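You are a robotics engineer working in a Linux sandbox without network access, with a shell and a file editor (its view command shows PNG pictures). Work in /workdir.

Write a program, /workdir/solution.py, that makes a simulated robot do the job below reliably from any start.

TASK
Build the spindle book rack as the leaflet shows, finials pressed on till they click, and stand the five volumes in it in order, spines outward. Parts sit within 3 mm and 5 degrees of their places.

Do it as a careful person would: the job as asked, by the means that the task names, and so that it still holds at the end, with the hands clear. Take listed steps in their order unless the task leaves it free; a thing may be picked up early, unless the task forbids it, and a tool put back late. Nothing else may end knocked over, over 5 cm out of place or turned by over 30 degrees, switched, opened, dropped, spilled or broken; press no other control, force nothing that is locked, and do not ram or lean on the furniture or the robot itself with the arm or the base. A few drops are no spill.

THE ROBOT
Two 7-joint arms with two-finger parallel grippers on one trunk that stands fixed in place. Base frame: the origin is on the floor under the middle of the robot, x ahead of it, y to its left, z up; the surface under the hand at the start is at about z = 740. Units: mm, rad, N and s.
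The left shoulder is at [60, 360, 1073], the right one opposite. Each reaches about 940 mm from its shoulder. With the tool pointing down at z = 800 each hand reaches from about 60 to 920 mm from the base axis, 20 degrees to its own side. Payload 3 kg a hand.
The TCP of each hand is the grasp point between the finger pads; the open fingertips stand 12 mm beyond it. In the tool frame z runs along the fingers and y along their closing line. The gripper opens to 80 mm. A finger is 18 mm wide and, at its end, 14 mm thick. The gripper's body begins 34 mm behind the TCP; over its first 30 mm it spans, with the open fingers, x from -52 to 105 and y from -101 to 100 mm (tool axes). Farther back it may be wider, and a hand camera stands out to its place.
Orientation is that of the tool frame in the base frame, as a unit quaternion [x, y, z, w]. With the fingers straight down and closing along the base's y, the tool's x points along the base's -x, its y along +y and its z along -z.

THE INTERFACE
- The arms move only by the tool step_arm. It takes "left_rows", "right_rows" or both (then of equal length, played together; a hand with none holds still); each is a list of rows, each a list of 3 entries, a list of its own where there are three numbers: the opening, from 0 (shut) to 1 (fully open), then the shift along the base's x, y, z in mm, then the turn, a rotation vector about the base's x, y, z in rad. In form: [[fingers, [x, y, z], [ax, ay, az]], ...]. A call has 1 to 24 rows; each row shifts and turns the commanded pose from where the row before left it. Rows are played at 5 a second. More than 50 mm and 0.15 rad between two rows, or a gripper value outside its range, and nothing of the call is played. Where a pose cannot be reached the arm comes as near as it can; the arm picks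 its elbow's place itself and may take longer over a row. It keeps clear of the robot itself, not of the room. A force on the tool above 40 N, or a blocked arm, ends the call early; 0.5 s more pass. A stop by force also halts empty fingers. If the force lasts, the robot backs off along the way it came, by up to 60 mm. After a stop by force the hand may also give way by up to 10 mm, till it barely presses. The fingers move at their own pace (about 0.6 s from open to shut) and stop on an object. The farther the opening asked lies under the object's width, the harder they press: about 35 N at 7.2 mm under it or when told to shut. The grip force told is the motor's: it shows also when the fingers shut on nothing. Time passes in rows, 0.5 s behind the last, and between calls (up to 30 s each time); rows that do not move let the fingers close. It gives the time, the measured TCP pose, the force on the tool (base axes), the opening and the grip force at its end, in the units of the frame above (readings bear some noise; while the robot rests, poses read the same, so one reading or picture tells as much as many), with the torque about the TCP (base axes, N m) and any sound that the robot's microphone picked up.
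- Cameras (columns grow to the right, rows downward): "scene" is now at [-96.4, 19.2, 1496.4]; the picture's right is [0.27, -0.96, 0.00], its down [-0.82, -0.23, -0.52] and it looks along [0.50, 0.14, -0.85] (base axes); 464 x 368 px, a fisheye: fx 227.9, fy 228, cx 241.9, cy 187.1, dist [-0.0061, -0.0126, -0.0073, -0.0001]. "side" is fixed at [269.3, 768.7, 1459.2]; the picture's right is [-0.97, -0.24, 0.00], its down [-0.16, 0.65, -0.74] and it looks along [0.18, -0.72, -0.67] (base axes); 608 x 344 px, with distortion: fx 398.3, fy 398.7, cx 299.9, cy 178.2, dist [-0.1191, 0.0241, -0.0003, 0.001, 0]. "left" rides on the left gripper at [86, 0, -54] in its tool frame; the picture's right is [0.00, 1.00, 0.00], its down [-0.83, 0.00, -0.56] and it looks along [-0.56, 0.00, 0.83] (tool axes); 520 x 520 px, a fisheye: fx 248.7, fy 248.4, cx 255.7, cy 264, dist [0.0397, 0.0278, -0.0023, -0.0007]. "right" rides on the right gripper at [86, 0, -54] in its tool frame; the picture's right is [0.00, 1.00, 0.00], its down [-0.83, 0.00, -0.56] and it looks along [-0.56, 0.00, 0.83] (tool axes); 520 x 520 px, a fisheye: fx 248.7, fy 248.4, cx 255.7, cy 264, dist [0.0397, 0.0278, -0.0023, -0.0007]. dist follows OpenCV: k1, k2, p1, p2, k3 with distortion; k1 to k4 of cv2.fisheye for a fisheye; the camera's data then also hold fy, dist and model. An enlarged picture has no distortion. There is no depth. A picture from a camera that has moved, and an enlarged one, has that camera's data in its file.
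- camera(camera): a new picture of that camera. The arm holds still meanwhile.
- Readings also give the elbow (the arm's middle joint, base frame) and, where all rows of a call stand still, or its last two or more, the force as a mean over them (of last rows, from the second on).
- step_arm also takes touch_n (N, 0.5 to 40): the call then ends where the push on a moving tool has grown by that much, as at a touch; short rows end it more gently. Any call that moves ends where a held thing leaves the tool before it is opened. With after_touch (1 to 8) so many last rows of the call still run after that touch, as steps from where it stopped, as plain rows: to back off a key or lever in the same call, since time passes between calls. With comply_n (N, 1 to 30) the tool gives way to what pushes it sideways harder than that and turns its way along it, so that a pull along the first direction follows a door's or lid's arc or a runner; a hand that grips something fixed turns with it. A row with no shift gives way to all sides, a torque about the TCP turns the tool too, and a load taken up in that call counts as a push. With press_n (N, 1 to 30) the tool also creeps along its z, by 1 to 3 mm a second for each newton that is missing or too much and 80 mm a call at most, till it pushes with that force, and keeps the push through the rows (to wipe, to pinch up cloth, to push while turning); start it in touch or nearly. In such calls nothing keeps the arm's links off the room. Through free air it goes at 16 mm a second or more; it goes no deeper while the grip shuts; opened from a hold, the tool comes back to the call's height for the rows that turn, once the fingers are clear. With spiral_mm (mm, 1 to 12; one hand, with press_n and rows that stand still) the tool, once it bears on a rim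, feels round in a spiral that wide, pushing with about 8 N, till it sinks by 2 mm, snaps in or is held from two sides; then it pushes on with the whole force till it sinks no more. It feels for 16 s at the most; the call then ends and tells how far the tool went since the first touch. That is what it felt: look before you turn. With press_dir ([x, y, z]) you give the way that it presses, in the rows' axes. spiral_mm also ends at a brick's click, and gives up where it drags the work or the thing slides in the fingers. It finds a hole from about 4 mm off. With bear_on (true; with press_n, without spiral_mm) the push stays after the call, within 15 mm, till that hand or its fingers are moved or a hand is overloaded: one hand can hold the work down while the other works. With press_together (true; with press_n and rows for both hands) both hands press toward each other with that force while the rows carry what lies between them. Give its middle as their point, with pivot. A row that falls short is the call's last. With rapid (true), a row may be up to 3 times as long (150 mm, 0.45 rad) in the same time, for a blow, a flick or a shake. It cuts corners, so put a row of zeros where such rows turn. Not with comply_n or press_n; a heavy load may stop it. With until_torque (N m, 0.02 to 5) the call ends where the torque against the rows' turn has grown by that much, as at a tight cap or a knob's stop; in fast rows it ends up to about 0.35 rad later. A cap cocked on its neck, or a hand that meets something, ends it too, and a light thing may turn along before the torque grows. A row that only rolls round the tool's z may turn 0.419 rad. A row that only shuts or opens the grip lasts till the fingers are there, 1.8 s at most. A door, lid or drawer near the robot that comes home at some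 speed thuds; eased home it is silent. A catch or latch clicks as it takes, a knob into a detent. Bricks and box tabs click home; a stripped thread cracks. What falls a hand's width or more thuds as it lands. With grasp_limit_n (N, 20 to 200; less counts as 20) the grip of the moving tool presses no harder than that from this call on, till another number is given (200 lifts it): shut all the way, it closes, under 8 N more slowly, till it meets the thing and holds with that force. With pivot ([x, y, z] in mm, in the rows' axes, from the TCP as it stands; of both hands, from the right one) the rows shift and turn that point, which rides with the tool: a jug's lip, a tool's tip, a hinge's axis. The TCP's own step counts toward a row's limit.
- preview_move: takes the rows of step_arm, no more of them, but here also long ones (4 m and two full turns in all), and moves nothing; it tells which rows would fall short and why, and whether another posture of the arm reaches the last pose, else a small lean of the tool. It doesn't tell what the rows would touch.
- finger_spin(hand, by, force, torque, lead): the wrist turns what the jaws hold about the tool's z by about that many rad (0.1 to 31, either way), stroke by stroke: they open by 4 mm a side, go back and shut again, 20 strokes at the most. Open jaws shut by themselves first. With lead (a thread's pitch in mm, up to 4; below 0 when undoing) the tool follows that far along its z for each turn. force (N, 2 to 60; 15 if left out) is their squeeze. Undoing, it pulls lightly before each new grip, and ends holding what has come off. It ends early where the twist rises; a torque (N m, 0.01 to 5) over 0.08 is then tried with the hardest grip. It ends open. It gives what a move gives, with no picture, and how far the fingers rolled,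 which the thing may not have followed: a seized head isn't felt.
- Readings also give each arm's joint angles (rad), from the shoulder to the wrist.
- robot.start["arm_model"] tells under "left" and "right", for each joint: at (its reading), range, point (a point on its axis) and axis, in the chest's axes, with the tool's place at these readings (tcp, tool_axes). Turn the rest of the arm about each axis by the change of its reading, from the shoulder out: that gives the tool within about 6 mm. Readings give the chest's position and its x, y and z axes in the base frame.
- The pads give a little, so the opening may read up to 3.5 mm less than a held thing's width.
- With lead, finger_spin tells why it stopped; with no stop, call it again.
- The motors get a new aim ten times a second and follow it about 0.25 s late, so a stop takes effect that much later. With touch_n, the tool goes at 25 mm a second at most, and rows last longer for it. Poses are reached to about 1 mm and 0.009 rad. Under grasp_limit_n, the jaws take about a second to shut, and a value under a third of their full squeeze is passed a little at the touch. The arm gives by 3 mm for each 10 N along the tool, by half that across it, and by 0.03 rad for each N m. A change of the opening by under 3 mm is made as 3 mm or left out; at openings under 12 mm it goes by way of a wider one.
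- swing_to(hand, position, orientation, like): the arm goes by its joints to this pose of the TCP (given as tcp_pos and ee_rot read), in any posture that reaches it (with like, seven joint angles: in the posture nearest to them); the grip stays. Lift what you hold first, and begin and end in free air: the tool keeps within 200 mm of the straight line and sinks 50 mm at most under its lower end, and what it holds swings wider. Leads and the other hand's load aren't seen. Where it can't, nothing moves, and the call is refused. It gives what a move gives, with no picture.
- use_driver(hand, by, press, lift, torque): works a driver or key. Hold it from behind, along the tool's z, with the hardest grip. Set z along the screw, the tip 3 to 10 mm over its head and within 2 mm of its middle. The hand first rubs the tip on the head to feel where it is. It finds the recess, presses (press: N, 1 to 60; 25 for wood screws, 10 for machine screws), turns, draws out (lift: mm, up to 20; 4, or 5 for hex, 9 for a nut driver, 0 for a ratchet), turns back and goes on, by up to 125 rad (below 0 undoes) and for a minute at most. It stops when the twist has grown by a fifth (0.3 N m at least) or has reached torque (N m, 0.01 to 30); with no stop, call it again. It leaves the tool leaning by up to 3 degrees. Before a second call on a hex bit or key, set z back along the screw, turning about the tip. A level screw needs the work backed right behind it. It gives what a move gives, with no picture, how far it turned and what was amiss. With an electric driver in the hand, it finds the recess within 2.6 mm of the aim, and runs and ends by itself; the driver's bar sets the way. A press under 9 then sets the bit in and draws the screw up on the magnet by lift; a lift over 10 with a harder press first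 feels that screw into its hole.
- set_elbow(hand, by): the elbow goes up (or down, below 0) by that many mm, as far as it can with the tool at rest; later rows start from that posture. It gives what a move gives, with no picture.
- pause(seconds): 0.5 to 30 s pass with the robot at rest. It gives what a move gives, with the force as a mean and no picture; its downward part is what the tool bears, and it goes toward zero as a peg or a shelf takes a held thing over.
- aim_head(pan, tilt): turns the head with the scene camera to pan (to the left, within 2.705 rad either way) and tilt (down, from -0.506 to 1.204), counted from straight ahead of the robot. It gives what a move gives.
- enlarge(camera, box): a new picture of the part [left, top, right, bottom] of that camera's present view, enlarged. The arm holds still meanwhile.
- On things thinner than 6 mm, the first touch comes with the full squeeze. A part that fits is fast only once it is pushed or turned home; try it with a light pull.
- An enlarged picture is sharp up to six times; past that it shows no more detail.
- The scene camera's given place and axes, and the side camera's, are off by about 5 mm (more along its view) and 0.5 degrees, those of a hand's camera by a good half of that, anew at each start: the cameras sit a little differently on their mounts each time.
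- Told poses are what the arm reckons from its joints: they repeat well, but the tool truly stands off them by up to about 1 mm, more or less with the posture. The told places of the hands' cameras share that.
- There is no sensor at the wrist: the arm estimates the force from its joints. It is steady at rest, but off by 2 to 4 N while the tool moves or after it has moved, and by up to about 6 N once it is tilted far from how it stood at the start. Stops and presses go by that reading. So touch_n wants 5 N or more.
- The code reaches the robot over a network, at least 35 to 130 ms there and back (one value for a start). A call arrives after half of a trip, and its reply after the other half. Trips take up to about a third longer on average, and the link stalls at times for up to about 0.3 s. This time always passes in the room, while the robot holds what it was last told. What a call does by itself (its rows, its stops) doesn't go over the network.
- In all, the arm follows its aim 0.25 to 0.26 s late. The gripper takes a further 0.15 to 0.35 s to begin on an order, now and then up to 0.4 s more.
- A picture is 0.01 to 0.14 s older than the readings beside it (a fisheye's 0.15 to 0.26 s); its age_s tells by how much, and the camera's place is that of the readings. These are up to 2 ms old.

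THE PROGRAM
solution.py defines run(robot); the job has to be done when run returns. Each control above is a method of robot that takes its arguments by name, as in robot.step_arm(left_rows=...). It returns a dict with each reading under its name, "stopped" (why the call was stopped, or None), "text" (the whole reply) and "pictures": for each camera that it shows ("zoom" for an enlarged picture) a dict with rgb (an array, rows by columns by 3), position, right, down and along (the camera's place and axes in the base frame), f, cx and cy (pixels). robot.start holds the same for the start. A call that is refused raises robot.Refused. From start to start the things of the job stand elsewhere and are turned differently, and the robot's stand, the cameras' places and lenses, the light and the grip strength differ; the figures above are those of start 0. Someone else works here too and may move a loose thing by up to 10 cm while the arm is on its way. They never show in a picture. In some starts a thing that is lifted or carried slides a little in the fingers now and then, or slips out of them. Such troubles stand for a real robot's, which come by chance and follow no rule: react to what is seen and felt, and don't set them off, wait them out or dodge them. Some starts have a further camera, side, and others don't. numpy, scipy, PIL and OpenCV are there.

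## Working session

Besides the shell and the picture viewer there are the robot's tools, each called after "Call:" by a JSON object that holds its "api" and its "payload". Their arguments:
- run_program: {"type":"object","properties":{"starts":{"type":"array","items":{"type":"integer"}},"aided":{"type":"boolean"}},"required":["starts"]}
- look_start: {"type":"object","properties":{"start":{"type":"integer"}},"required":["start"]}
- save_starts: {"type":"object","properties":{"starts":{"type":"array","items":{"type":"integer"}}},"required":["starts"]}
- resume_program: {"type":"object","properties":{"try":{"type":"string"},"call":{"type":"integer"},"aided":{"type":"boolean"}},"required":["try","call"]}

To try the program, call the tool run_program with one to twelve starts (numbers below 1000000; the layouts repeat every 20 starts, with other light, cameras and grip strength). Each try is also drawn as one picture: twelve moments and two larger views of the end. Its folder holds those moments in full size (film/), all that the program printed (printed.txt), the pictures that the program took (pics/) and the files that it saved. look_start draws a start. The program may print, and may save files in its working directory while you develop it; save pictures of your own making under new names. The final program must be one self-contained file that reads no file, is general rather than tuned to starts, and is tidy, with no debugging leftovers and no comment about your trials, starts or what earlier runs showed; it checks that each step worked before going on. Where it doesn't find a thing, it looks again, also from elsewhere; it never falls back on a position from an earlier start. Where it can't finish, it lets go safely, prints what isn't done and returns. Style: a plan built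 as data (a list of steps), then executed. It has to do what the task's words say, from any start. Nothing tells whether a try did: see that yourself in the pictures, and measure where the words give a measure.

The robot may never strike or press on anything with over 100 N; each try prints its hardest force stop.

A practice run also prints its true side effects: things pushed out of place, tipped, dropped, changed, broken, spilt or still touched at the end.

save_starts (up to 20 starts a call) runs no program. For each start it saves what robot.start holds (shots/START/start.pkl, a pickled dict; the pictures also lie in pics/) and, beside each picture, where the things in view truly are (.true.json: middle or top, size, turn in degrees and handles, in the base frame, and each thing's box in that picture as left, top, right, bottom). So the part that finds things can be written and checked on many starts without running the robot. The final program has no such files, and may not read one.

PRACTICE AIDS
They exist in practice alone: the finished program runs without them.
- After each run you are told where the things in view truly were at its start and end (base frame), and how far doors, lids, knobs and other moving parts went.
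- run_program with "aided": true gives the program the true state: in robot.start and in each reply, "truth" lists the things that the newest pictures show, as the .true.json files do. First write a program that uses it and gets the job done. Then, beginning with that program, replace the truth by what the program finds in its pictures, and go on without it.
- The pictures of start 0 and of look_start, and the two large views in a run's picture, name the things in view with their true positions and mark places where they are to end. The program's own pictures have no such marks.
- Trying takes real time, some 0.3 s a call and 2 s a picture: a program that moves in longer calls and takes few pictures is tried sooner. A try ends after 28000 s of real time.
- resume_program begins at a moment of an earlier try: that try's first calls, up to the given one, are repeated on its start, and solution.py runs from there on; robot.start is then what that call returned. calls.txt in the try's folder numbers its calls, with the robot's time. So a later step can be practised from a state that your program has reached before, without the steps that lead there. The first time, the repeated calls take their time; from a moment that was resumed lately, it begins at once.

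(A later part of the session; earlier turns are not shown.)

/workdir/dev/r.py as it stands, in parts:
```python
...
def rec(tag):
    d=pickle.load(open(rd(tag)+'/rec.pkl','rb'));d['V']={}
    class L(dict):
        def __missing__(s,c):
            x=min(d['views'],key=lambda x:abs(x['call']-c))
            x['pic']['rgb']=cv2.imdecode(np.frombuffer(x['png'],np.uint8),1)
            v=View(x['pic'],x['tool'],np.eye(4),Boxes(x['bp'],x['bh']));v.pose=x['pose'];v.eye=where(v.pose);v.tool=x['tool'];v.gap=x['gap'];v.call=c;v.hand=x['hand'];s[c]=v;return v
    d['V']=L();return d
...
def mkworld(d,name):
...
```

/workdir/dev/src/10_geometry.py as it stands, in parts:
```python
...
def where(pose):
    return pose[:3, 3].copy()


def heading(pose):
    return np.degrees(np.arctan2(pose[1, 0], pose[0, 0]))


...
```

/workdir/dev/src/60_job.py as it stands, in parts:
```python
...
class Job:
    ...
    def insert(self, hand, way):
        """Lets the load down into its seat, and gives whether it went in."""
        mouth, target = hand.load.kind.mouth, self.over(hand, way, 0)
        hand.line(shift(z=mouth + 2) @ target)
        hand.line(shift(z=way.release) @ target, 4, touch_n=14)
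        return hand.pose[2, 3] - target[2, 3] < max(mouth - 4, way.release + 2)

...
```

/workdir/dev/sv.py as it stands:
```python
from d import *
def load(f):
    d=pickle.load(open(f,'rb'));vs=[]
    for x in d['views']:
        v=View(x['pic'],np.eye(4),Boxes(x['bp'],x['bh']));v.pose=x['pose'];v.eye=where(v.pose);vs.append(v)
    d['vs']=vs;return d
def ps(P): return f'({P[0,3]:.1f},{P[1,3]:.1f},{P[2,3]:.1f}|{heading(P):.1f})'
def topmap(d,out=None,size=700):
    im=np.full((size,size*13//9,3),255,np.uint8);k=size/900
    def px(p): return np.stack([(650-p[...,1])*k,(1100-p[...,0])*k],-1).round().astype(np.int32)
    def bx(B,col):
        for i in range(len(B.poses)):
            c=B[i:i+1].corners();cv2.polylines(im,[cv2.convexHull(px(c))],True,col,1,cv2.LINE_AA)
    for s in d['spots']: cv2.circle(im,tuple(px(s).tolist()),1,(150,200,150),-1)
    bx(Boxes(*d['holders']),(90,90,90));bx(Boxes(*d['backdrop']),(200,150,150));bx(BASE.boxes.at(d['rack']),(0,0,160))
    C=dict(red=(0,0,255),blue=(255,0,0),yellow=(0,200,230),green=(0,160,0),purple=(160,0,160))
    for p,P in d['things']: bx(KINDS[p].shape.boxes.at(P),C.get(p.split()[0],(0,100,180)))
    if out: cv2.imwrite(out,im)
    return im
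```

```bash
cd /workdir && cut -c1-260 dev/t_main.py | tail -n +32; cut -c1-200 dev/t_go.py; cat dev/lg.sh dev/r.py dev/res.py dev/sm.sh| cut -c1-260
```

```text
def trace(owner,name,after=None):
    f=getattr(owner,name) if owner else globals()[name]
    def g(*a,**k):
        log(' '*DEPTH[0]+f'#{NC[0]} {name}',*[short(x) for x in a if short(x)!='.']);DEPTH[0]+=1;t=time.process_time()
        try: r=f(*a,**k)
        except Trouble as e: log(' '*DEPTH[0]+f'!! {e}');raise
        finally: DEPTH[0]-=1
        t=time.process_time()-t
        if r is not None or after: log(' '*DEPTH[0]+f' ->',short(r),after(r,*a) if after else '',f'({t:.0f}s)' if t>3 and not owner else '')
        return r
    setattr(owner,name,g) if owner else globals().__setitem__(name,g)
def instrument():
    _look=Hand.look
    def look(self,points=None):
        v=_look(self,points);VS.append(dict(pic={**v.lens,'rgb':None},pose=v.pose,bp=v.blinds.poses,bh=v.blinds.halves,call=v.call,tool=v.tool,gap=self.gap,hand=self.name,png=cv2.imencode('.jpg',v.lens['rgb'],[1,97])[1].tobytes()));return v
    Hand.look=look
    _play=Hand.play
    def play(self,poses,**o):
        a0=self.angles;r=_play(self,poses,**o)
        if poses and not r and (distance(self.pose,poses[-1])>4 or angle(self.pose,poses[-1])>2.5) and not o:
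            log(f'   #{NC[0]} OFF',self.name,d6(poses[-1],self.pose),'q',[round(float(x),2) for x in self.angles],'plan',[round(float(x),2) for x in self.kinematics.solve(poses[-1])[0][0]],self.reply['text'][:150].replace('\n',' '))
        return r
    Hand.play=play
    def wrapq(n):
        f=getattr(Hand,n)
        def g(self):
            a=self.angles;P=self.pose;f(self);log(f'   #{NC[0]} {n}',self.name,ps(P),'q',a.round(1).tolist()[:3],'->',self.angles.round(1).tolist()[:3],'plan',self.posture().round(1).tolist()[:3],f'{distance(P,self.pose):.1f}')
        setattr(Hand,n,g)
    wrapq('lift_elbow');wrapq('swing_back')
    _vi=View.__init__
    def vi(self,*a):_vi(self,*a);self.call=NC[0]
    View.__init__=vi
    _fit=fit;_best=best
    def fit2(shape,pose,views,spread,screens=Boxes()):
        m=_fit(shape,pose,views,spread,screens);m.rec=(shape,pose,views,screens)
        if sys._getframe(1).f_code.co_name not in('<genexpr>','<listcomp>','measure_load','refit'): note(m,sys._getframe(1).f_code.co_name)
        return m
    def best2(ms):
        m=_best(ms)
        if hasattr(m,'rec'):note(m,sys._getframe(1).f_code.co_name)
        return m
    def note(m,who):
        shape,pose,views,screens=m.rec
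        if len(views)<3 or who=='measure_pin': log(' '*DEPTH[0]+f'{who[-7:]} @{views[-1].call} s{m.support:.2f}',d6(pose,m.pose))
        v=views[-1];e=moved(shape.outline(apply(inverse(m.pose),v.eye)),m.pose);e=e[v.covers(e[:,0])&~(v.blinds+screens).hide(e[:,0],v.eye)]
        FITS.append((v.call,who,m.support,v.project(e[:,0]).astype(np.float32),e[:,5].any(1)))
    _mr=match_resting
    def match_resting2(shape,pose,views,screens):
        m=_mr(shape,pose,views,screens);m.rec=(shape,pose,views,screens);note(m,'resting');return m
    globals()['match_resting']=match_resting2
    _rf=refit
    def refit2(shape,pose,views,spread,starts,screens=Boxes()):
        m=_rf(shape,pose,views,spread,starts,screens)
        if sys._getframe(1).f_code.co_name!='measure_load':m.rec=(shape,pose,views,screens);note(m,'inspect')
        return m
    globals()['refit']=refit2
    globals()['fit']=fit2;globals()['best']=best2
    def tdiff(name,shape,P):
        c=(shape.boxes.at(P).corners().max(0)+shape.boxes.at(P).corners().min(0))/2
        ts=[t for t in TRUTH[0] or [] if t['name']==name]
        if not ts:return ''
        t=min(ts,key=lambda t:length(t['centre']-c))
        return f"T{(t['centre']-c).round(1).tolist()} y{wrap(t['yaw']-heading(P),90):.0f} t{t['tilt']}"
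    def after(owner,name,g):
        f=getattr(owner,name)
        def h(*a,**k):
            r=f(*a,**k);x=g(*a)
            if x:LOG.seek(LOG.tell()-1);log('',x)
            return r
        setattr(owner,name,h)
    _ml=Hand.measure_load
    def ml(h,v):
        old=h.held;_ml(h,v);shape=h.load.kind.shape
        m=_fit(shape,h.load_pose(),[v],(.01,)*6);m.rec=(shape,h.pose@old,[v],Boxes());note(m,'load')
    Hand.measure_load=ml
    after(Hand,'measure_load',lambda h,*a:tdiff(h.load.part,h.load.kind.shape,h.load_pose()))
    after(Job,'measure_rack',lambda j,*a:tdiff('rack base',BASE,j.world.rack))
    after(Job,'inspect',lambda j,h,seat:tdiff(seat.part,KINDS[seat.part].shape,j.world.rack@seat.pose))
    for n in TRACED:
        if hasattr(Job,n):trace(Job,n,(lambda r,job,hand,*a:f'F{hand.force.round(1).tolist()} gap{hand.gap}') if n in('insert','shelve','push_on') else (lambda r,job,th,way,*a:f'gap{way.hand.gap}') if n=='grasp' else None)
        elif n in globals():trace(None,n)
TRACED='press shelve set_down push_on survey draw_rack make_room install relocate grasp bring aim insert inspect watch_rack roomy_pose detour press_home recover look_round check slide push tamp'.split()
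def begin(robot):
    instrument();spy=Spy(robot);R=globals().get('RESUME')
    if R:
        R=pickle.loads(zlib.decompress(base64.b64decode(R)));now=spy.start;spy.start=R['start']
    job=Job(spy)
    if R:
        restore(job,R['state'])
        for h in job.hands:h.read(now)
    return job
def mark(job,name):
    if job.world.rack is not None: STATES.append((name,dump_state(job)))
def finish(job):
    mark(job,'end')
    vs=VS
    pickle.dump(dict(views=vs,fits=FITS,states=STATES,start=slim(job.robot.start)),open('rec.pkl','wb'))
def verdict(job):
    T=job.robot.camera(camera='scene').get('truth') or [];b=[t for t in T if t['name']=='rack base']
    if not b:return
    B=flat(*b[0]['centre'][:2],TABLE,heading(job.world.rack)+wrap(b[0]['yaw']-heading(job.world.rack),180));out=[]
    for s in SEATS:
        c=apply(B@s.pose,KINDS[s.part].shape.boxes.middle())+(B[:3,1]*-.7 if s in VOLUME_SEATS else 0);ts=[t for t in T if t['name']==s.part]
        if ts:
            t=min(ts,key=lambda t:length(t['centre']-c));e=length(t['centre']-c)
            if e>2.2 or t['tilt']>2:out.append(f"{s.name}:{(B[:3,:3].T@(t['centre']-c)).round(1).tolist()}t{t['tilt']}")
    import resource
    print('off:',*out[:4],len(out),'clicks',sum(h.clicks for h in job.hands),resource.getrusage(0).ru_maxrss//1024,'MB')
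TRIES=5
def run(robot):
    job=begin(robot);t=time.time()
    steps=[('survey',Job.survey),('room',Job.make_room)]+[(s.name,Job.install,s) for s in SEATS]+[('withdraw',Job.withdraw)]
    try:
        for name,*f in steps:
            if name==globals().get('UNTIL'):break
            if globals().get('FROM') and name!=FROM and not STATES: continue
            mark(job,name);job.attempt(*f)
    except Exception: log(traceback.format_exc());print(name,traceback.format_exc().split('\n')[-2][-70:])
    finish(job);verdict(job)
#!/bin/bash
# lg.sh RUN FROMPATTERN [lines] : condensed log
sed -n "/$2/,\$p" /workdir/runs/$1*/log.txt | grep -v -E 'watch_rack|-> True| aim | insert | bring | inspect [lr]' | sed 's/; the commanded pose.*SOUND/ SOUND/; s/the force on the tool changed by as much as was asked/TOUCH/' | head -${3:-60} | cut -c1-${4:-160
from sv import *
import os
def rd(tag):
    g=sorted(glob.glob(f'/workdir/runs/{tag}*'));return g[-1]
def rec(tag):
    d=pickle.load(open(rd(tag)+'/rec.pkl','rb'));d['V']={}
    class L(dict):
        def __missing__(s,c):
            x=min(d['views'],key=lambda x:abs(x['call']-c))
            x['pic']['rgb']=cv2.imdecode(np.frombuffer(x['png'],np.uint8),1)
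            v=View(x['pic'],x['tool'],np.eye(4),Boxes(x['bp'],x['bh']));v.pose=x['pose'];v.eye=where(v.pose);v.tool=x['tool'];v.gap=x['gap'];v.call=c;v.hand=x['hand'];s[c]=v;return v
    d['V']=L();return d
def overlay(d,c,gain=1.4,dots=True):
    im=np.clip(d['V'][c].lens['rgb'][:,:,::-1]*float(gain),0,255).astype(np.uint8).copy();k=0
    for call,who,s,pts,known in d['fits']:
        if call==c:
            col=[(0,255,0),(255,0,255),(0,255,255)][k%3];k+=1
            if dots:
                for p,kn in zip(pts,known): cv2.circle(im,tuple((p*8).round().astype(int).tolist()),8,col if kn else(255,255,0),-1,cv2.LINE_AA,3)
            cv2.putText(im,f'{who} {s:.2f}',(4,16+16*k),0,.5,col)
    cv2.putText(im,f'#{c}',(4,16),0,.55,(255,255,255),2);return im
def mkworld(d,name):
    s=[s for n,s in d['states'] if n==name][-1] if isinstance(name,str) else d['states'][name][1]
    class R:start=d['start']
    W=World();hands=[Hand(R,'right'),Hand(R,'left')]
    W.rack=s['rack'];W.leaflet=s['leaflet'];W.spots=s['spots'];W.backdrop=Boxes(*s['backdrop']);W.__dict__.update(s['extra'])
    W.holders=Shape(Boxes(*s['holders'][0]),s['hedges'],cores=Boxes(*s['holders'][1]))
    W.things=[Thing(p,P,None if k is None else SEATS[k]) for p,P,k in s['things']]
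    for h,x in zip(hands,s['hands']): h.mount=x.get('mount',h.mount)
    return W,hands
def wmap(W,size=500): return topmap(dict(spots=W.spots,holders=(W.holders.boxes.poses,W.holders.boxes.halves),backdrop=(W.backdrop.poses,W.backdrop.halves),rack=W.rack,things=[(t.part,t.pose) for t in W.things]),size=size)
if __name__=='__main__':
    ims=[]
    for a in sys.argv[1:]:
        if '_' in a: d=rec(a)
        elif a.startswith('map'): ims.append(cv2.resize(wmap(mkworld(d,int(a[3:] or -1))[0],720),(520,360),interpolation=cv2.INTER_AREA))
        elif a.endswith('n'): ims.append(overlay(d,int(a[:-1]),dots=False))
        else: ims.append(overlay(d,int(a)))
    mont(ims,'/workdir/tmp/o.png',min(len(ims),3))
# res.py RUN STEPNAME -> dev/resume.py with the embedded state; prints the call number
import pickle,glob,sys,zlib,base64
run=sorted(glob.glob(f'/workdir/runs/{sys.argv[1]}*'))[-1];d=pickle.load(open(run+'/rec.pkl','rb'))
s=[s for n,s in d['states'] if n==sys.argv[2]][-1]
open('/workdir/dev/resume.py','w').write(f"RESUME={base64.b64encode(zlib.compress(pickle.dumps(dict(state=s,start=d['start']))))!r}\nFROM={sys.argv[2]!r}\n")
print(run.split('/')[-1],s['call'])
#!/bin/bash
# sm.sh RUN : troubles and stops with the step they came in
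for d in /workdir/runs/$1*; do echo "== $(basename $d) $(tail -1 $d/printed.txt | cut -c1-80)"; awk '/^#[0-9]+ [a-z_]+/{step=$0} /!!/{m=$0; sub(/^ */,"",m); if(m!=last||step!=ls)print substr(step,1,40) " | " substr(m,1,120); last=m; ls=step}' $d/log.txt | head
```

```bash
cd /workdir && ls runs | tail -12; L=$(find runs/040_start112 -name log.txt); awk '/install front right finial/{f=1} f' $L | head -70 | cut -c1-220
```

```text
039_start108
039_start109
039_start110
039_start111
040_start112
040_start113
040_start114
040_start115
040_start116
040_start117
040_start118
040_start119
#726 install front right finial
 #726 slide finial(815.6,-211.8,749.0|116.3) Way[right c5.1 [807.0, -199.0, 774.0] yaw30 lean[0.0, -10.0] rel0.0]
  resting @732 s0.79 d[1.5, -2.7, 27.7] r[-172.6, -0.0, 9.0]
   #735 step_arm {'press_n': 8, 'press_dir': [0, 0, -1]} STOP stopped in row 10 (right hand): the force on the tool passed its limit at 40 N (the readings are from after the stop); the commanded pose is now the measured 
  resting @738 s0.04 d[-0.0, 4.6, -0.9] r[-5.0, 0.0, 0.3]
  !! the finial is not where it was
 !! the finial is not where it was
#738 recover
 #739 look_round
   #757 lift_elbow right (636.0,-374.6,999.4|-179.8) q [0.5, 0.2, -0.6] -> [0.5, 0.2, -0.6] plan [-0.0, 0.2, 0.0] 0.0
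   #760 swing_back right (636.0,-374.6,999.4|-179.8) q [0.5, 0.2, -0.6] -> [-0.0, 0.2, 0.0] plan [-0.0, 0.2, 0.0] 0.5
   #773 lift_elbow right (159.7,-719.6,1021.2|105.2) q [-0.8, -0.5, -0.5] -> [-1.0, -0.5, -0.3] plan [-1.3, -0.5, -0.0] 0.2
   #779 lift_elbow left (636.0,85.7,999.3|-179.9) q [-0.0, 0.4, 0.5] -> [0.3, 0.3, 0.1] plan [0.4, 0.3, 0.0] 0.6
#791 install front right finial
 #791 slide finial(838.4,-234.9,749.0|149.2) Way[right c7.3 [822.0, -229.0, 775.0] yaw30 lean[-0.0, -20.0] rel0.0]
   #795 lift_elbow left (160.3,719.7,1020.3|-105.2) q [-0.7, -0.6, -0.6] -> [-0.8, -0.5, -0.5] plan [-1.3, -0.5, 0.0] 0.1
  resting @801 s0.68 d[1.3, 4.8, 24.4] r[164.2, 0.0, -8.6]
   #804 step_arm {'press_n': 8, 'press_dir': [0, 0, -1]} STOP None SOUND None 
   #805 OFF right d[4.0, 0.5, 4.2] r[-0.3, 0.1, -0.4] q [-0.13, 0.85, 0.28, 1.73, -0.16, 0.28, -0.35] plan [0.12, 0.81, 0.05, 1.72, 0.33, 0.3, -0.67] time_s: 1168.5 left_tcp_pos: [160.5, 719.8, 1020.4] left_ee_rot: [-0.6
  resting @807 s0.13 d[0.1, 11.1, 2.8] r[24.0, 0.0, -1.3]
  !! the finial is not where it was
 !! the finial is not where it was
#807 recover
 #808 look_round
#854 install front right finial
 #854 slide finial(816.8,-223.5,749.0|-27.1) Way[right c8.4 [825.0, -234.0, 775.0] yaw30 lean[0.0, -30.0] rel0.0]
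  resting @863 s0.65 d[0.0, -3.4, 0.2] r[-11.3, 0.0, 0.6]
   #865 step_arm {'touch_n': 6} STOP stopped in row 7 (right hand): the force on the tool changed by as much as was asked; the commanded pose now lies on the row's line, as far along as the tool got SOUND None 
   #866 step_arm {'press_n': 8, 'press_dir': [0, 0, -1]} STOP None SOUND None 
  resting @869 s0.14 d[1.0, 18.7, 19.9] r[89.0, -0.0, -4.7]
  !! the finial is not where it was
 !! the finial is not where it was
#869 recover
 #870 look_round
   #900 lift_elbow right (160.7,-719.9,1020.4|105.2) q [-0.6, -0.6, -0.7] -> [-0.9, -0.5, -0.4] plan [-1.3, -0.5, -0.0] 0.9
#917 install front right finial
 #917 slide finial(838.0,-244.8,749.0|146.4) Way[right c7.3 [822.0, -238.0, 775.0] yaw30 lean[0.0, -20.0] rel0.0]
  resting @926 s0.68 d[1.2, 5.8, 23.8] r[160.1, -0.0, -8.4]
   #929 step_arm {'press_n': 8, 'press_dir': [0, 0, -1]} STOP None SOUND None 
  resting @932 s0.09 d[1.4, 7.6, 27.6] r[149.8, -0.0, -7.9]
  !! the finial is not where it was
 !! the finial is not where it was
#932 recover
 #933 look_round
   #963 lift_elbow right (159.8,-720.1,1019.6|105.1) q [-0.8, -0.5, -0.5] -> [-1.0, -0.5, -0.3] plan [-1.3, -0.5, 0.0] 0.7
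   #969 lift_elbow left (636.0,86.2,1000.3|179.5) q [-0.0, 0.4, 0.5] -> [-0.0, 0.4, 0.5] plan [0.4, 0.3, -0.0] 0.0
   #972 swing_back left (636.0,86.2,1000.3|179.5) q [-0.0, 0.4, 0.5] -> [0.4, 0.3, 0.0] plan [0.4, 0.3, -0.0] 0.4
#984 install front right finial
 #984 slide finial(837.2,-249.2,749.0|150.5) Way[right c6.7 [821.0, -244.0, 775.0] yaw30 lean[0.0, -20.0] rel0.0]
   #988 lift_elbow left (159.1,720.4,1019.8|-105.0) q [-0.6, -0.6, -0.7] -> [-0.9, -0.5, -0.4] plan [-1.3, -0.5, -0.0] 1.0
  resting @994 s0.68 d[1.3, 4.9, 24.2] r[163.1, 0.0, -8.5]
   #996 step_arm {'touch_n': 6} STOP stopped in row 8 (right hand): the force on the tool changed by as much as was asked; the commanded pose now lies on the row's line, as far along as the tool got SOUND None 
   #997 step_arm {'press_n': 8, 'press_dir': [0, 0, -1]} STOP None SOUND None 
   #998 OFF right d[5.3, 1.8, 6.2] r[-0.1, 0.2, 0.0] q [-0.09, 0.84, 0.27, 1.74, -0.16, 0.26, -0.32] plan [0.14, 0.81, 0.05, 1.73, 0.31, 0.28, -0.64] time_s: 1451.1 left_tcp_pos: [159.4, 720.1, 1020.4] left_ee_rot: [-0.6
  resting @1000 s0.23 d[0.3, -6.7, 5.8] r[-36.7, -0.0, 1.9]
  !! the finial is not where it was
 !! the finial is not where it was
Traceback (most recent call last):
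  File "solution.py", line 2112, in run
    mark(job,name);job.attempt(*f)
                   ~~~~~~~~~~~^^^^
  File "solution.py", line 1573, in attempt
    return step(self, *arguments)
  File "solution.py", line 2000, in g
    try: r=f(*a,**k)
           ~^^^^^^^^
  File "solution.py", line 1896, in install
    if not world.seated(seat) and self.place(seat):
                                  ~~~~~~~~~~^^^^^^
  File "solution.py", line 1857, in place
```

```bash
cd /workdir && python3 dev/r.py 040_start112 732 738 map16 801 807 863 && cp tmp/o.png tmp/o1.png; L=$(find runs/040_start116 -name log.txt); awk '/install front right finial/{f=1} f' $L | head -24 | cut -c1-200; L=$(find runs/040_start115 -name log.txt); awk '/make_room/{f=1} f' $L | head -50 | cut -c1-200
```

```text
#663 install front right finial
 #663 slide finial(888.0,-308.2,749.0|-141.8) Way[right c8.2 [871.0, -321.0, 775.0] yaw30 lean[0.0, -30.0] rel0.0]
  resting @669 s0.64 d[0.1, 0.7, 1.4] r[4.3, 0.0, -0.2]
   #671 step_arm {'touch_n': 6} STOP stopped in row 8 (right hand): the force on the tool changed by as much as was asked; the commanded pose now lies on the row's line, as far along as the tool got S
   #672 step_arm {'press_n': 8, 'press_dir': [0, 0, -1]} STOP None SOUND None 
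  resting @675 s0.16 d[0.9, 15.6, 17.9] r[121.0, 0.0, -6.3]
  !! the finial is not where it was
 !! the finial is not where it was
#675 recover
 #676 look_round
   #711 lift_elbow left (676.9,-10.8,1000.3|179.8) q [0.1, 0.7, 0.6] -> [0.1, 0.7, 0.5] plan [0.5, 0.6, 0.0] 0.3
   #714 swing_back left (676.8,-10.5,1000.3|179.8) q [0.1, 0.7, 0.5] -> [0.5, 0.6, 0.0] plan [0.5, 0.6, 0.0] 0.8
#726 install front right finial
 #726 slide finial(890.0,-310.3,749.0|-142.0) Way[right c8.3 [873.0, -323.0, 775.0] yaw30 lean[0.0, -30.0] rel0.0]
   #731 lift_elbow left (160.0,719.4,1019.7|-105.0) q [-0.6, -0.6, -0.7] -> [-1.1, -0.5, -0.2] plan [-1.3, -0.5, -0.0] 0.5
  resting @737 s0.64 d[0.0, 0.2, 0.5] r[3.6, 0.0, -0.2]
   #739 step_arm {'touch_n': 6} STOP stopped in row 7 (right hand): the force on the tool changed by as much as was asked; the commanded pose now lies on the row's line, as far along as the tool got S
   #740 step_arm {'press_n': 8, 'press_dir': [0, 0, -1]} STOP None SOUND None 
  resting @743 s0.17 d[1.1, 16.1, 21.9] r[124.8, 0.0, -6.5]
  !! the finial is not where it was
 !! the finial is not where it was
#743 recover
 #744 look_round
   #774 lift_elbow right (160.0,-720.1,1020.2|105.1) q [-0.7, -0.6, -0.6] -> [-0.8, -0.5, -0.5] plan [-1.3, -0.5, -0.0] 0.3
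#82 make_room
 #82 roomy_pose
  -> (608.5,170.1,740.0|-89.9)  (35s)
 #82 detour long rail(810.1,187.7,740.0|90.3) back rail
  -> (NOWAY,NOWAY)  
 #82 detour short rail(522.0,295.9,740.0|102.8) left rail
  -> (Way[left c2.0 [522.0, 296.0, 754.0] yaw-77 lean[0.0, 0.0] rel0.0],Way[left c5.7 [530.0, -220.0, 754.0] yaw-240 lean[0.0, 0.0] rel0.0])  
 #82 relocate short rail(522.0,295.9,740.0|102.8) Way[left c2.0 [522.0, 296.0, 754.0] yaw-77 lean[0.0, 0.0] rel0.0] Way[left c5.7 [530.0, -220.0, 754.0] yaw-240 lean[0.0, 0.0] rel0.0]
  #82 grasp short rail(522.0,295.9,740.0|102.8) Way[left c2.0 [522.0, 296.0, 754.0] yaw-77 lean[0.0, 0.0] rel0.0]
   resting @88 s0.88 d[0.2, -0.6, -0.6] r[0.0, 0.0, 0.1]
   -> None gap17.2 
  #92 set_down Way[left c5.7 [530.0, -220.0, 754.0] yaw-240 lean[0.0, 0.0] rel0.0]
   resting @101 s0.87 d[-0.9, -0.4, -0.7] r[0.0, 0.0, 0.1]
 #101 detour finial(590.5,112.0,749.0|-138.0) back left finial
  -> (Way[right c1.8 [576.0, 99.0, 754.0] yaw42 lean[0.0, -0.0] rel0.0],Way[right c1.7 [530.0, -346.0, 754.0] yaw90 lean[-0.0, -0.0] rel0.0])  
 #101 relocate finial(590.5,112.0,749.0|-138.0) Way[right c1.8 [576.0, 99.0, 754.0] yaw42 lean[0.0, -0.0] rel0.0] Way[right c1.7 [530.0, -346.0, 754.0] yaw90 lean[-0.0, -0.0] rel0.0]
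  #101 grasp finial(590.5,112.0,749.0|-138.0) Way[right c1.8 [576.0, 99.0, 754.0] yaw42 lean[0.0, -0.0] rel0.0]
   #103 lift_elbow left (529.6,-219.7,794.0|-59.9) q [0.5, 1.1, 0.5] -> [0.8, 1.0, 0.2] plan [0.9, 1.0, -0.0] 0.3
   resting @113 s0.66 d[0.1, 0.9, 1.4] r[3.9, 0.0, -0.2]
   -> None gap17.6 
  #117 set_down Way[right c1.7 [530.0, -346.0, 754.0] yaw90 lean[-0.0, -0.0] rel0.0]
   #121 step_arm {'touch_n': 6} STOP stopped in row 8 (right hand): the force on the tool changed by as much as was asked; the commanded pose now lies on the row's line, as far along as the tool got S
   resting @125 s0.64 d[-0.0, 2.8, -0.7] r[-0.1, 0.0, 0.0]
 #125 detour long rail(810.1,187.7,740.0|90.3) back rail
  -> (NOWAY,NOWAY)  
 #125 draw_rack (608.5,170.1,740.0|-89.9)
  #133 watch_rack left
   re_rack @135 s0.86 d[0.2, 0.0, -0.4] r[0.0, 0.0, -0.1] T[1.4, -0.0, 0.4] y0 t0
   -> True  
   #141 OFF left d[4.8, -0.5, 2.0] r[0.1, 0.5, -0.0] q [0.13, 0.75, 0.16, 1.82, -0.27, 0.51, 0.48] plan [0.3, 0.74, -0.0, 1.81, -0.05, 0.5, 0.34] time_s: 253.3 left_tcp_pos: [690.4, 170.7, 776.3] left
  #142 watch_rack left
   re_rack @144 s0.52 d[1.2, -0.0, -0.3] r[0.0, 0.0, -0.1] T[-5.7, -1.5, 0.0] y-0 t0
   nd_rack @144 s0.87 d[-1.4, 0.6, -0.7] r[0.0, 0.0, -0.2]
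   -> False  
 #144 roomy_pose
  -> (606.7,169.3,740.0|-89.7)  (3s)
 #144 slide long rail(810.1,187.7,740.0|90.3) Way[left c6.1 [806.0, 188.0, 768.0] yaw0 lean[0.0, -20.0] rel0.0]
  resting @150 s0.87 d[0.9, -0.5, -0.9] r[0.0, 0.0, -0.1]
   #152 step_arm {'touch_n': 6} STOP stopped in row 5 (left hand): the force on the tool changed by as much as was asked; the commanded pose now lies on the row's line, as far along as the tool got SO
   #153 step_arm {'press_n': 8, 'press_dir': [0, 0, -1]} STOP None SOUND None 
  resting @156 s0.16 d[-0.1, 3.5, -0.3] r[0.0, 0.0, -0.1]
  !! the long rail is not where it was
 !! the long rail is not where it was
#156 recover
 #157 look_round
   #162 lift_elbow left (160.2,719.3,1019.9|-105.0) q [-0.7, -0.6, -0.6] -> [-1.0, -0.5, -0.3] plan [-1.3, -0.5, 0.0] 0.6
   #168 lift_elbow right (587.4,148.4,999.5|179.8) q [-1.8, -0.9, 2.2] -> [-2.0, -0.7, 2.6] plan [0.8, 0.6, -0.0] 0.2
   #171 swing_back right (587.3,148.5,999.5|179.8) q [-2.0, -0.7, 2.6] -> [0.8, 0.6, 0.0] plan [0.8, 0.6, 0.0] 0.2
   #196 lift_elbow right (161.0,-719.8,1019.9|104.7) q [-0.5, -0.6, -0.8] -> [-0.9, -0.5, -0.4] plan [-1.3, -0.5, -0.0] 0.4
   #202 lift_elbow left (586.6,189.6,999.4|-179.9) q [-0.2, 0.1, 0.5] -> [-0.2, 0.1, 0.5] plan [0.3, 0.1, -0.0] 0.0
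```

View /workdir/tmp/o1.png

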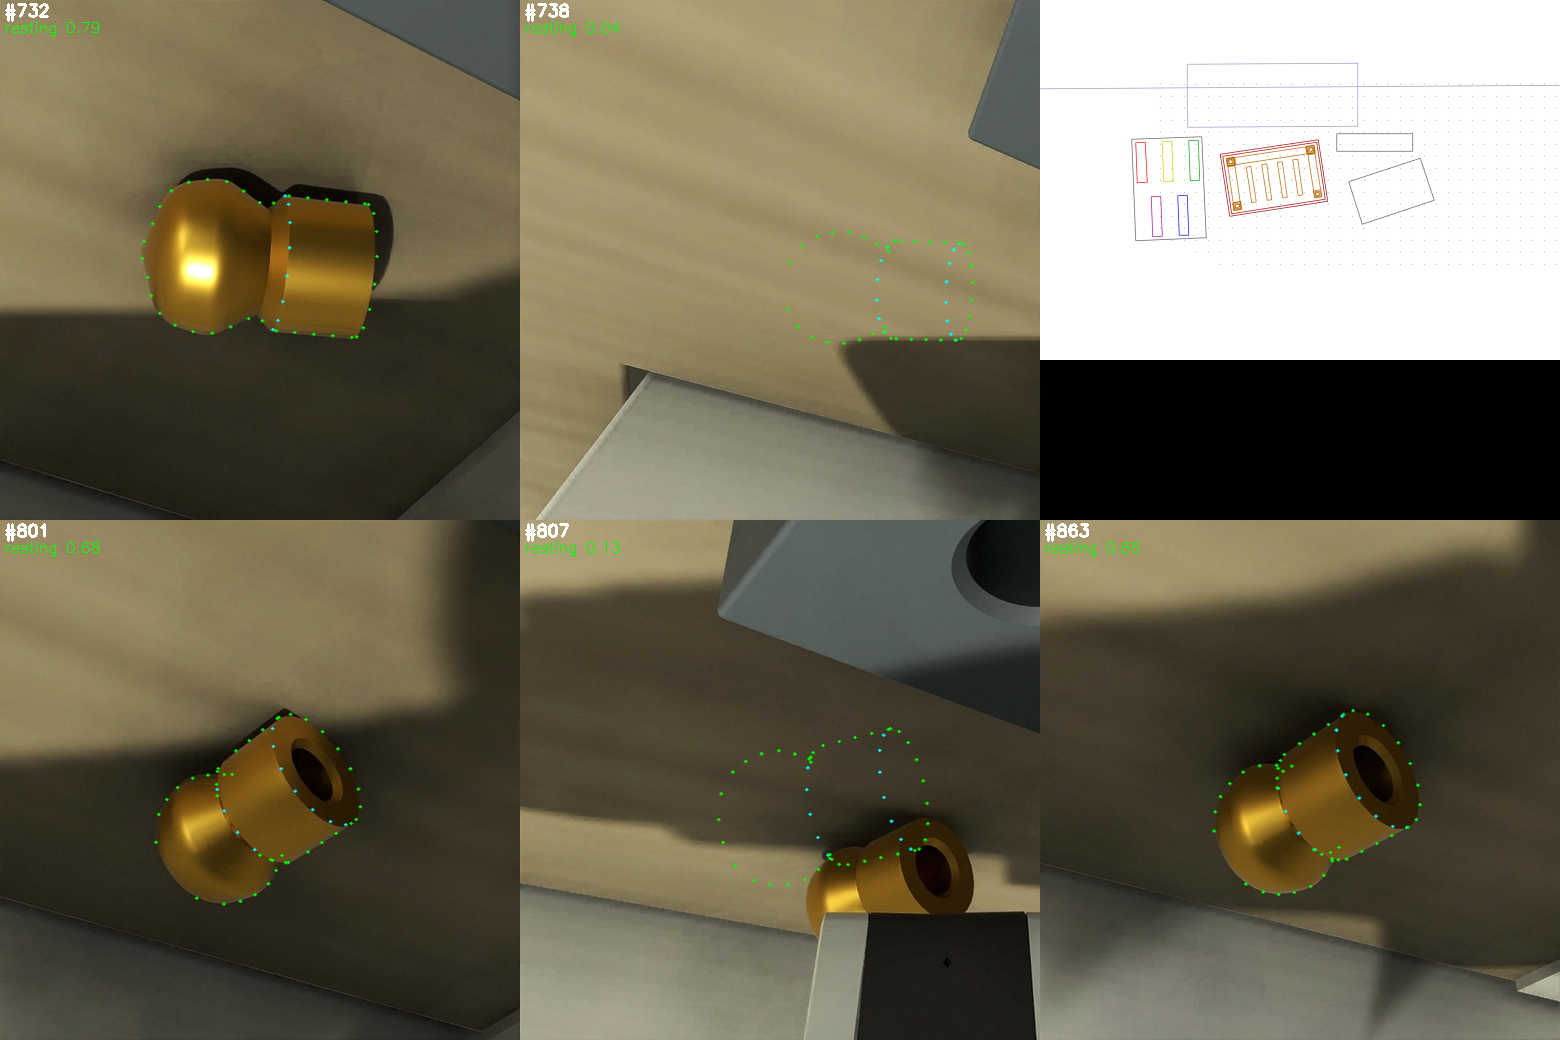

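```bash
cd /workdir && python3 dev/r.py 040_start112 map0 map15 040_start116 map0 map15 040_start115 map0 map-1 && cp tmp/o.png tmp/o1.png;  python3 dev/r.py 040_start115 150 156 && cp tmp/o.png tmp/o2.png; L=$(find runs/040_start115 -name log.txt); grep -A8 'slide long' $L | grep -E 'slide|resting|OFF' | cut -c1-150; grep -E '^15[1-6]' runs/040_start115/calls.txt | cut -c1-300
```

```text
 #144 slide long rail(810.1,187.7,740.0|90.3) Way[left c6.1 [806.0, 188.0, 768.0] yaw0 lean[0.0, -20.0] rel0.0]
  resting @150 s0.87 d[0.9, -0.5, -0.9] r[0.0, 0.0, -0.1]
  resting @156 s0.16 d[-0.1, 3.5, -0.3] r[0.0, 0.0, -0.1]
 #217 slide long rail(767.7,187.0,740.0|88.7) Way[left c1.8 [768.0, 187.0, 766.0] yaw-15 lean[0.0, 0.0] rel0.0]
  resting @223 s0.50 d[-3.3, 0.6, -1.1] r[0.0, 0.0, -0.1]
 #281 slide long rail(768.0,187.2,740.0|88.5) Way[left c1.8 [768.0, 187.0, 766.0] yaw-15 lean[0.0, 0.0] rel0.0]
  resting @287 s0.45 d[3.1, 1.6, -0.1] r[0.0, 0.0, 0.8]
 #344 slide long rail(767.5,187.0,740.0|88.6) Way[left c1.8 [768.0, 187.0, 766.0] yaw-15 lean[0.0, 0.0] rel0.0]
  resting @350 s0.45 d[3.4, 1.1, -0.0] r[0.0, 0.0, 0.8]
 #406 slide long rail(767.9,192.2,740.0|88.5) Way[left c1.8 [768.0, 192.0, 766.0] yaw-15 lean[0.0, 0.0] rel0.0]
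  resting @412 s0.49 d[0.6, 1.0, -0.7] r[0.0, 0.0, 0.2]
151 273.4 s step_arm
152 274.9 s step_arm
153 278.1 s step_arm
154 279.4 s step_arm
155 280.5 s pause
156 280.6 s enlarge
```

View /workdir/tmp/o1.png

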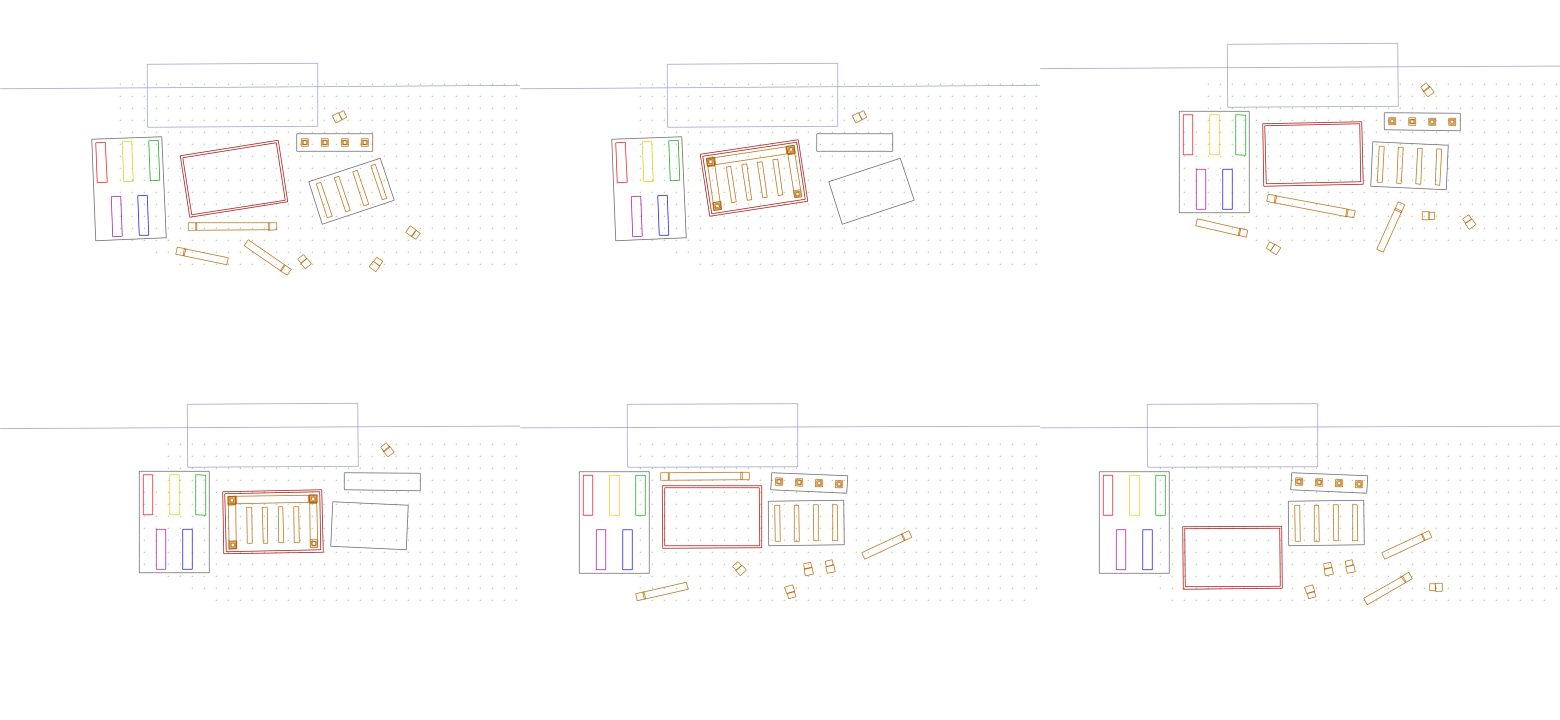

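```bash
cd /workdir && python3 dev/r.py 040_start115 150 156 223; python3 - <<'E'
import sys;sys.path.insert(0,'dev')
from r import *
for t in ('040_start115','040_start112','040_start116'):
    d=rec(t);W,h=mkworld(d,0);print(t,where(W.leaflet),heading(W.leaflet),W.backdrop.poses[1,0,3]-300)
E
cat dev/dry.py | cut -c1-220; cat dev/dry2.sh; ls tmp | head -50
```

```text
040_start115 [833.08 168.74 736.81] 0.20617695155232493 932.2874908807744
040_start112 [783.53  68.78 736.72] 0.38209159025087613 882.9289341694498
040_start116 [833.45 -31.66 736.89] 0.3053228288850393 932.4398179518585
# dry run of the planner: python3 dry.py SPEC... (layout number, or 'gN' generated, or a run tag)
import time,traceback
from w import *
from sv import ps
from r import rec,mkworld,wmap
class Fake:
    class Refused(Exception):pass
    def __init__(s,start):
        s.start=start;s.P={};s.gap={'left':80.,'right':80.};s.job=None;s.notes=[];s.rows=0
    def reply(s,**k):
        r=dict(stopped=None,text='',**k)
        for n,P in s.P.items(): r.update({n+'_tcp_pos':where(P),n+'_ee_rot':Rotation.from_matrix(P[:3,:3]).as_quat(),n+'_finger_gap':s.gap[n],n+'_contact_force':[0,0,0],n+'_joint angles':np.zeros(7)})
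        return r
    def preview_move(s,**k): return dict(text='')
    def pause(s,**k): return s.reply()
    def step_arm(s,left_rows=None,right_rows=None,**o):
        n='left' if left_rows else 'right';rows=left_rows or right_rows;h=s.job.hands[n=='left'];W=s.job.world;Ps=[]
        for f,d,r in rows:
            if length(np.array(d))>50 or length(np.array(r))>.15: raise s.Refused('row too long')
            P=s.P[n];s.P[n]=frame(where(P)+d,spin(r)@P[:3,:3]);Ps.append(s.P[n]);s.rows+=1
        if f==0 and s.gap[n]!=0 and not h.load:
            near=[t for t in W.things if t.kind.shape.boxes.at(t.pose).distances(where(s.P[n])).min()<6];s.gap[n]=near[0].kind.width if near else 0
        elif f>0: s.gap[n]=f*80
        if o.get('touch_n')==28:s.P[n]=shift(z=11)@s.P[n]
        Ps=np.array(Ps);who=[x.name for x in traceback.extract_stack() if x.name in('push_on','press','draw_rack','shelve','slide')]
        sp=h.kinematics.solve(Ps)[1].min()
        if sp<0: s.notes.append(f'REACH {n} {ps(Ps[-1])} {who}')
        if not who and not o.get('touch_n',99)<9:
            near=[t for t in W.things if t is h.load or t.kind.shape.boxes.at(t.pose).distances(Ps[:,:3,3]).min()<(20 if t.part=='finial' and not t.seat else 8) or t.seat in VOLUME_SEATS and Ps[:,2,3].min()>910]
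            g=(PALM+fingers(s.gap[n])).gaps(Ps,W.obstacles(*near)).min()
            if g<-0.5: s.notes.append(f'HIT {g:.0f} {n} {ps(Ps[-1])} {[x.name for x in traceback.extract_stack()][-6:-2]}')
        return s.reply(heard='snap' if o.get('touch_n')==28 else None)
Hand.strays=lambda s:False
Hand.look=lambda s,p=None:None
class Dry(Job):
    last='REFUSED'
    def sight(s,h,t):pass
    def measure_rack(s,*a,**k):return True
    def watch_rack(s,h):return True
    def measure_pin(s,*a):return True
    def inspect(s,*a):return np.eye(4)
    def look_round(s):pass
    def recover(s):
        s.robot.notes.append('trouble: '+s.last);Job.recover(s)
    def slide(s,t,w):
        s.robot.notes.append('~SLIDE-'+t.part[:5]);Job.slide(s,t,w)
    def relocate(s,t,a,b):
        s.robot.notes.append('~'+t.part[:5]);Job.relocate(s,t,a,b)
_T=Trouble.__init__
def gen(k):
    rng=np.random.default_rng(k);W,hands=world(k%20 if k%20!=17 else 16);lx,ly,_=where(W.leaflet)
    W.things=[t for t in W.things if 'rail' not in t.part and t.part!='finial']
    if rng.random()<.15:W.rack=W.rack@turn(Z,180)
    for p in['long rail']+['short rail']*2+['finial']*4: add(W,p,rng)
    return W,hands
def add(W,p,rng):
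    lx,ly,_=where(W.leaflet);K=KINDS[p]
    while 1:
        yaw=rng.uniform(0,360) if p=='finial' or p=='short rail' and rng.random()<.3 else 90+rng.normal(0,7)+180*rng.integers(2)
        P=flat(lx+rng.uniform(-375,50),ly+rng.uniform(-450,190),740,yaw)@K.rest;c=K.shape.boxes.at(P).corners()
        if K.shape.boxes.gaps(P,W.obstacles())[0]>10 and c[:,0].min()>lx-395 and c[:,0].max()<lx+65: W.things.append(Thing(p,P));return
def make(spec):
    if spec[0]=='g':return gen(int(spec[1:]))+(WS[0]['start'],)
    if '_' in spec: d=rec(spec);return mkworld(d,0)+(d['start'],)
    n=int(spec);W,hands=world(n)
    if n==17: W.leaflet=W.leaflet@shift(50);W.backdrop=W.backdrop.at(shift(50));W.spots=W.spots+(50,0)
    rng=np.random.default_rng(n)
    while W.missing('finial')>0:add(W,'finial',rng)
    return W,hands,WS[n]['start']
def dry(spec):
    W,hands,start=make(spec);R=Fake(start);job=R.job=Dry(R);job.world=W;r0=W.rack;t=time.time();im0=wmap(W,400)
    if spec[0]=='g' or '_' not in spec:
        lx,ly,_=where(W.leaflet);W.spots=np.array([(x,y) for x in np.arange(lx-360,lx+60,30) for y in np.arange(-670,ly+200,30)])
    for h in job.hands: h.pose=R.P[h.name]=h.home
    def ti(s,m):job.last=m;_T(s,m)
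    Trouble.__init__=ti;res='ok'
    for name,step,*a in PLAN[1:]:
        if step.__name__=='check':continue
        try: job.attempt(getattr(Dry,step.__name__),*a)
        except (Trouble,R.Refused) as e: res=f'FAIL {name}: {e}';break
    notes=[n for k,n in enumerate(R.notes) if n not in R.notes[:k] or n[0]=='~']
    print(spec,res,f'{time.time()-t:.0f}s drawn {distance(r0,W.rack):.0f}',' '.join(n for n in notes if n[0]=='~'),*[n for n in notes if n[0]!='~'][:4],flush=True)
    cv2.imwrite(f'/workdir/tmp/dry_{spec}.png',np.hstack([im0,wmap(W,400)]));return job
if __name__=='__main__':
    for s in sys.argv[1:]:dry(s)
#!/bin/bash
cd /workdir/dev;export OMP_NUM_THREADS=1 OPENBLAS_NUM_THREADS=1
echo "$@" | xargs -n 3 -P 2 python3 dry.py 2>&1 | sort -V | cut -c1-${COLS:-250}
a.png
b.png
c.py
cal.pkl
dryA.txt
dry_0.png
dry_039_start106.png
dry_1.png
dry_10.png
dry_11.png
dry_12.png
dry_13.png
dry_14.png
dry_15.png
dry_16.png
dry_17.png
dry_18.png
dry_19.png
dry_2.png
dry_3.png
dry_4.png
dry_5.png
dry_6.png
dry_7.png
dry_8.png
dry_9.png
dry_g0.png
dry_g1.png
dry_g10.png
dry_g11.png
dry_g12.png
dry_g13.png
dry_g14.png
dry_g15.png
dry_g16.png
dry_g17.png
dry_g18.png
dry_g19.png
dry_g2.png
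dry_g20.png
dry_g21.png
dry_g22.png
dry_g23.png
dry_g24.png
dry_g25.png
dry_g26.png
dry_g27.png
dry_g28.png
dry_g29.png
dry_g3.png
```

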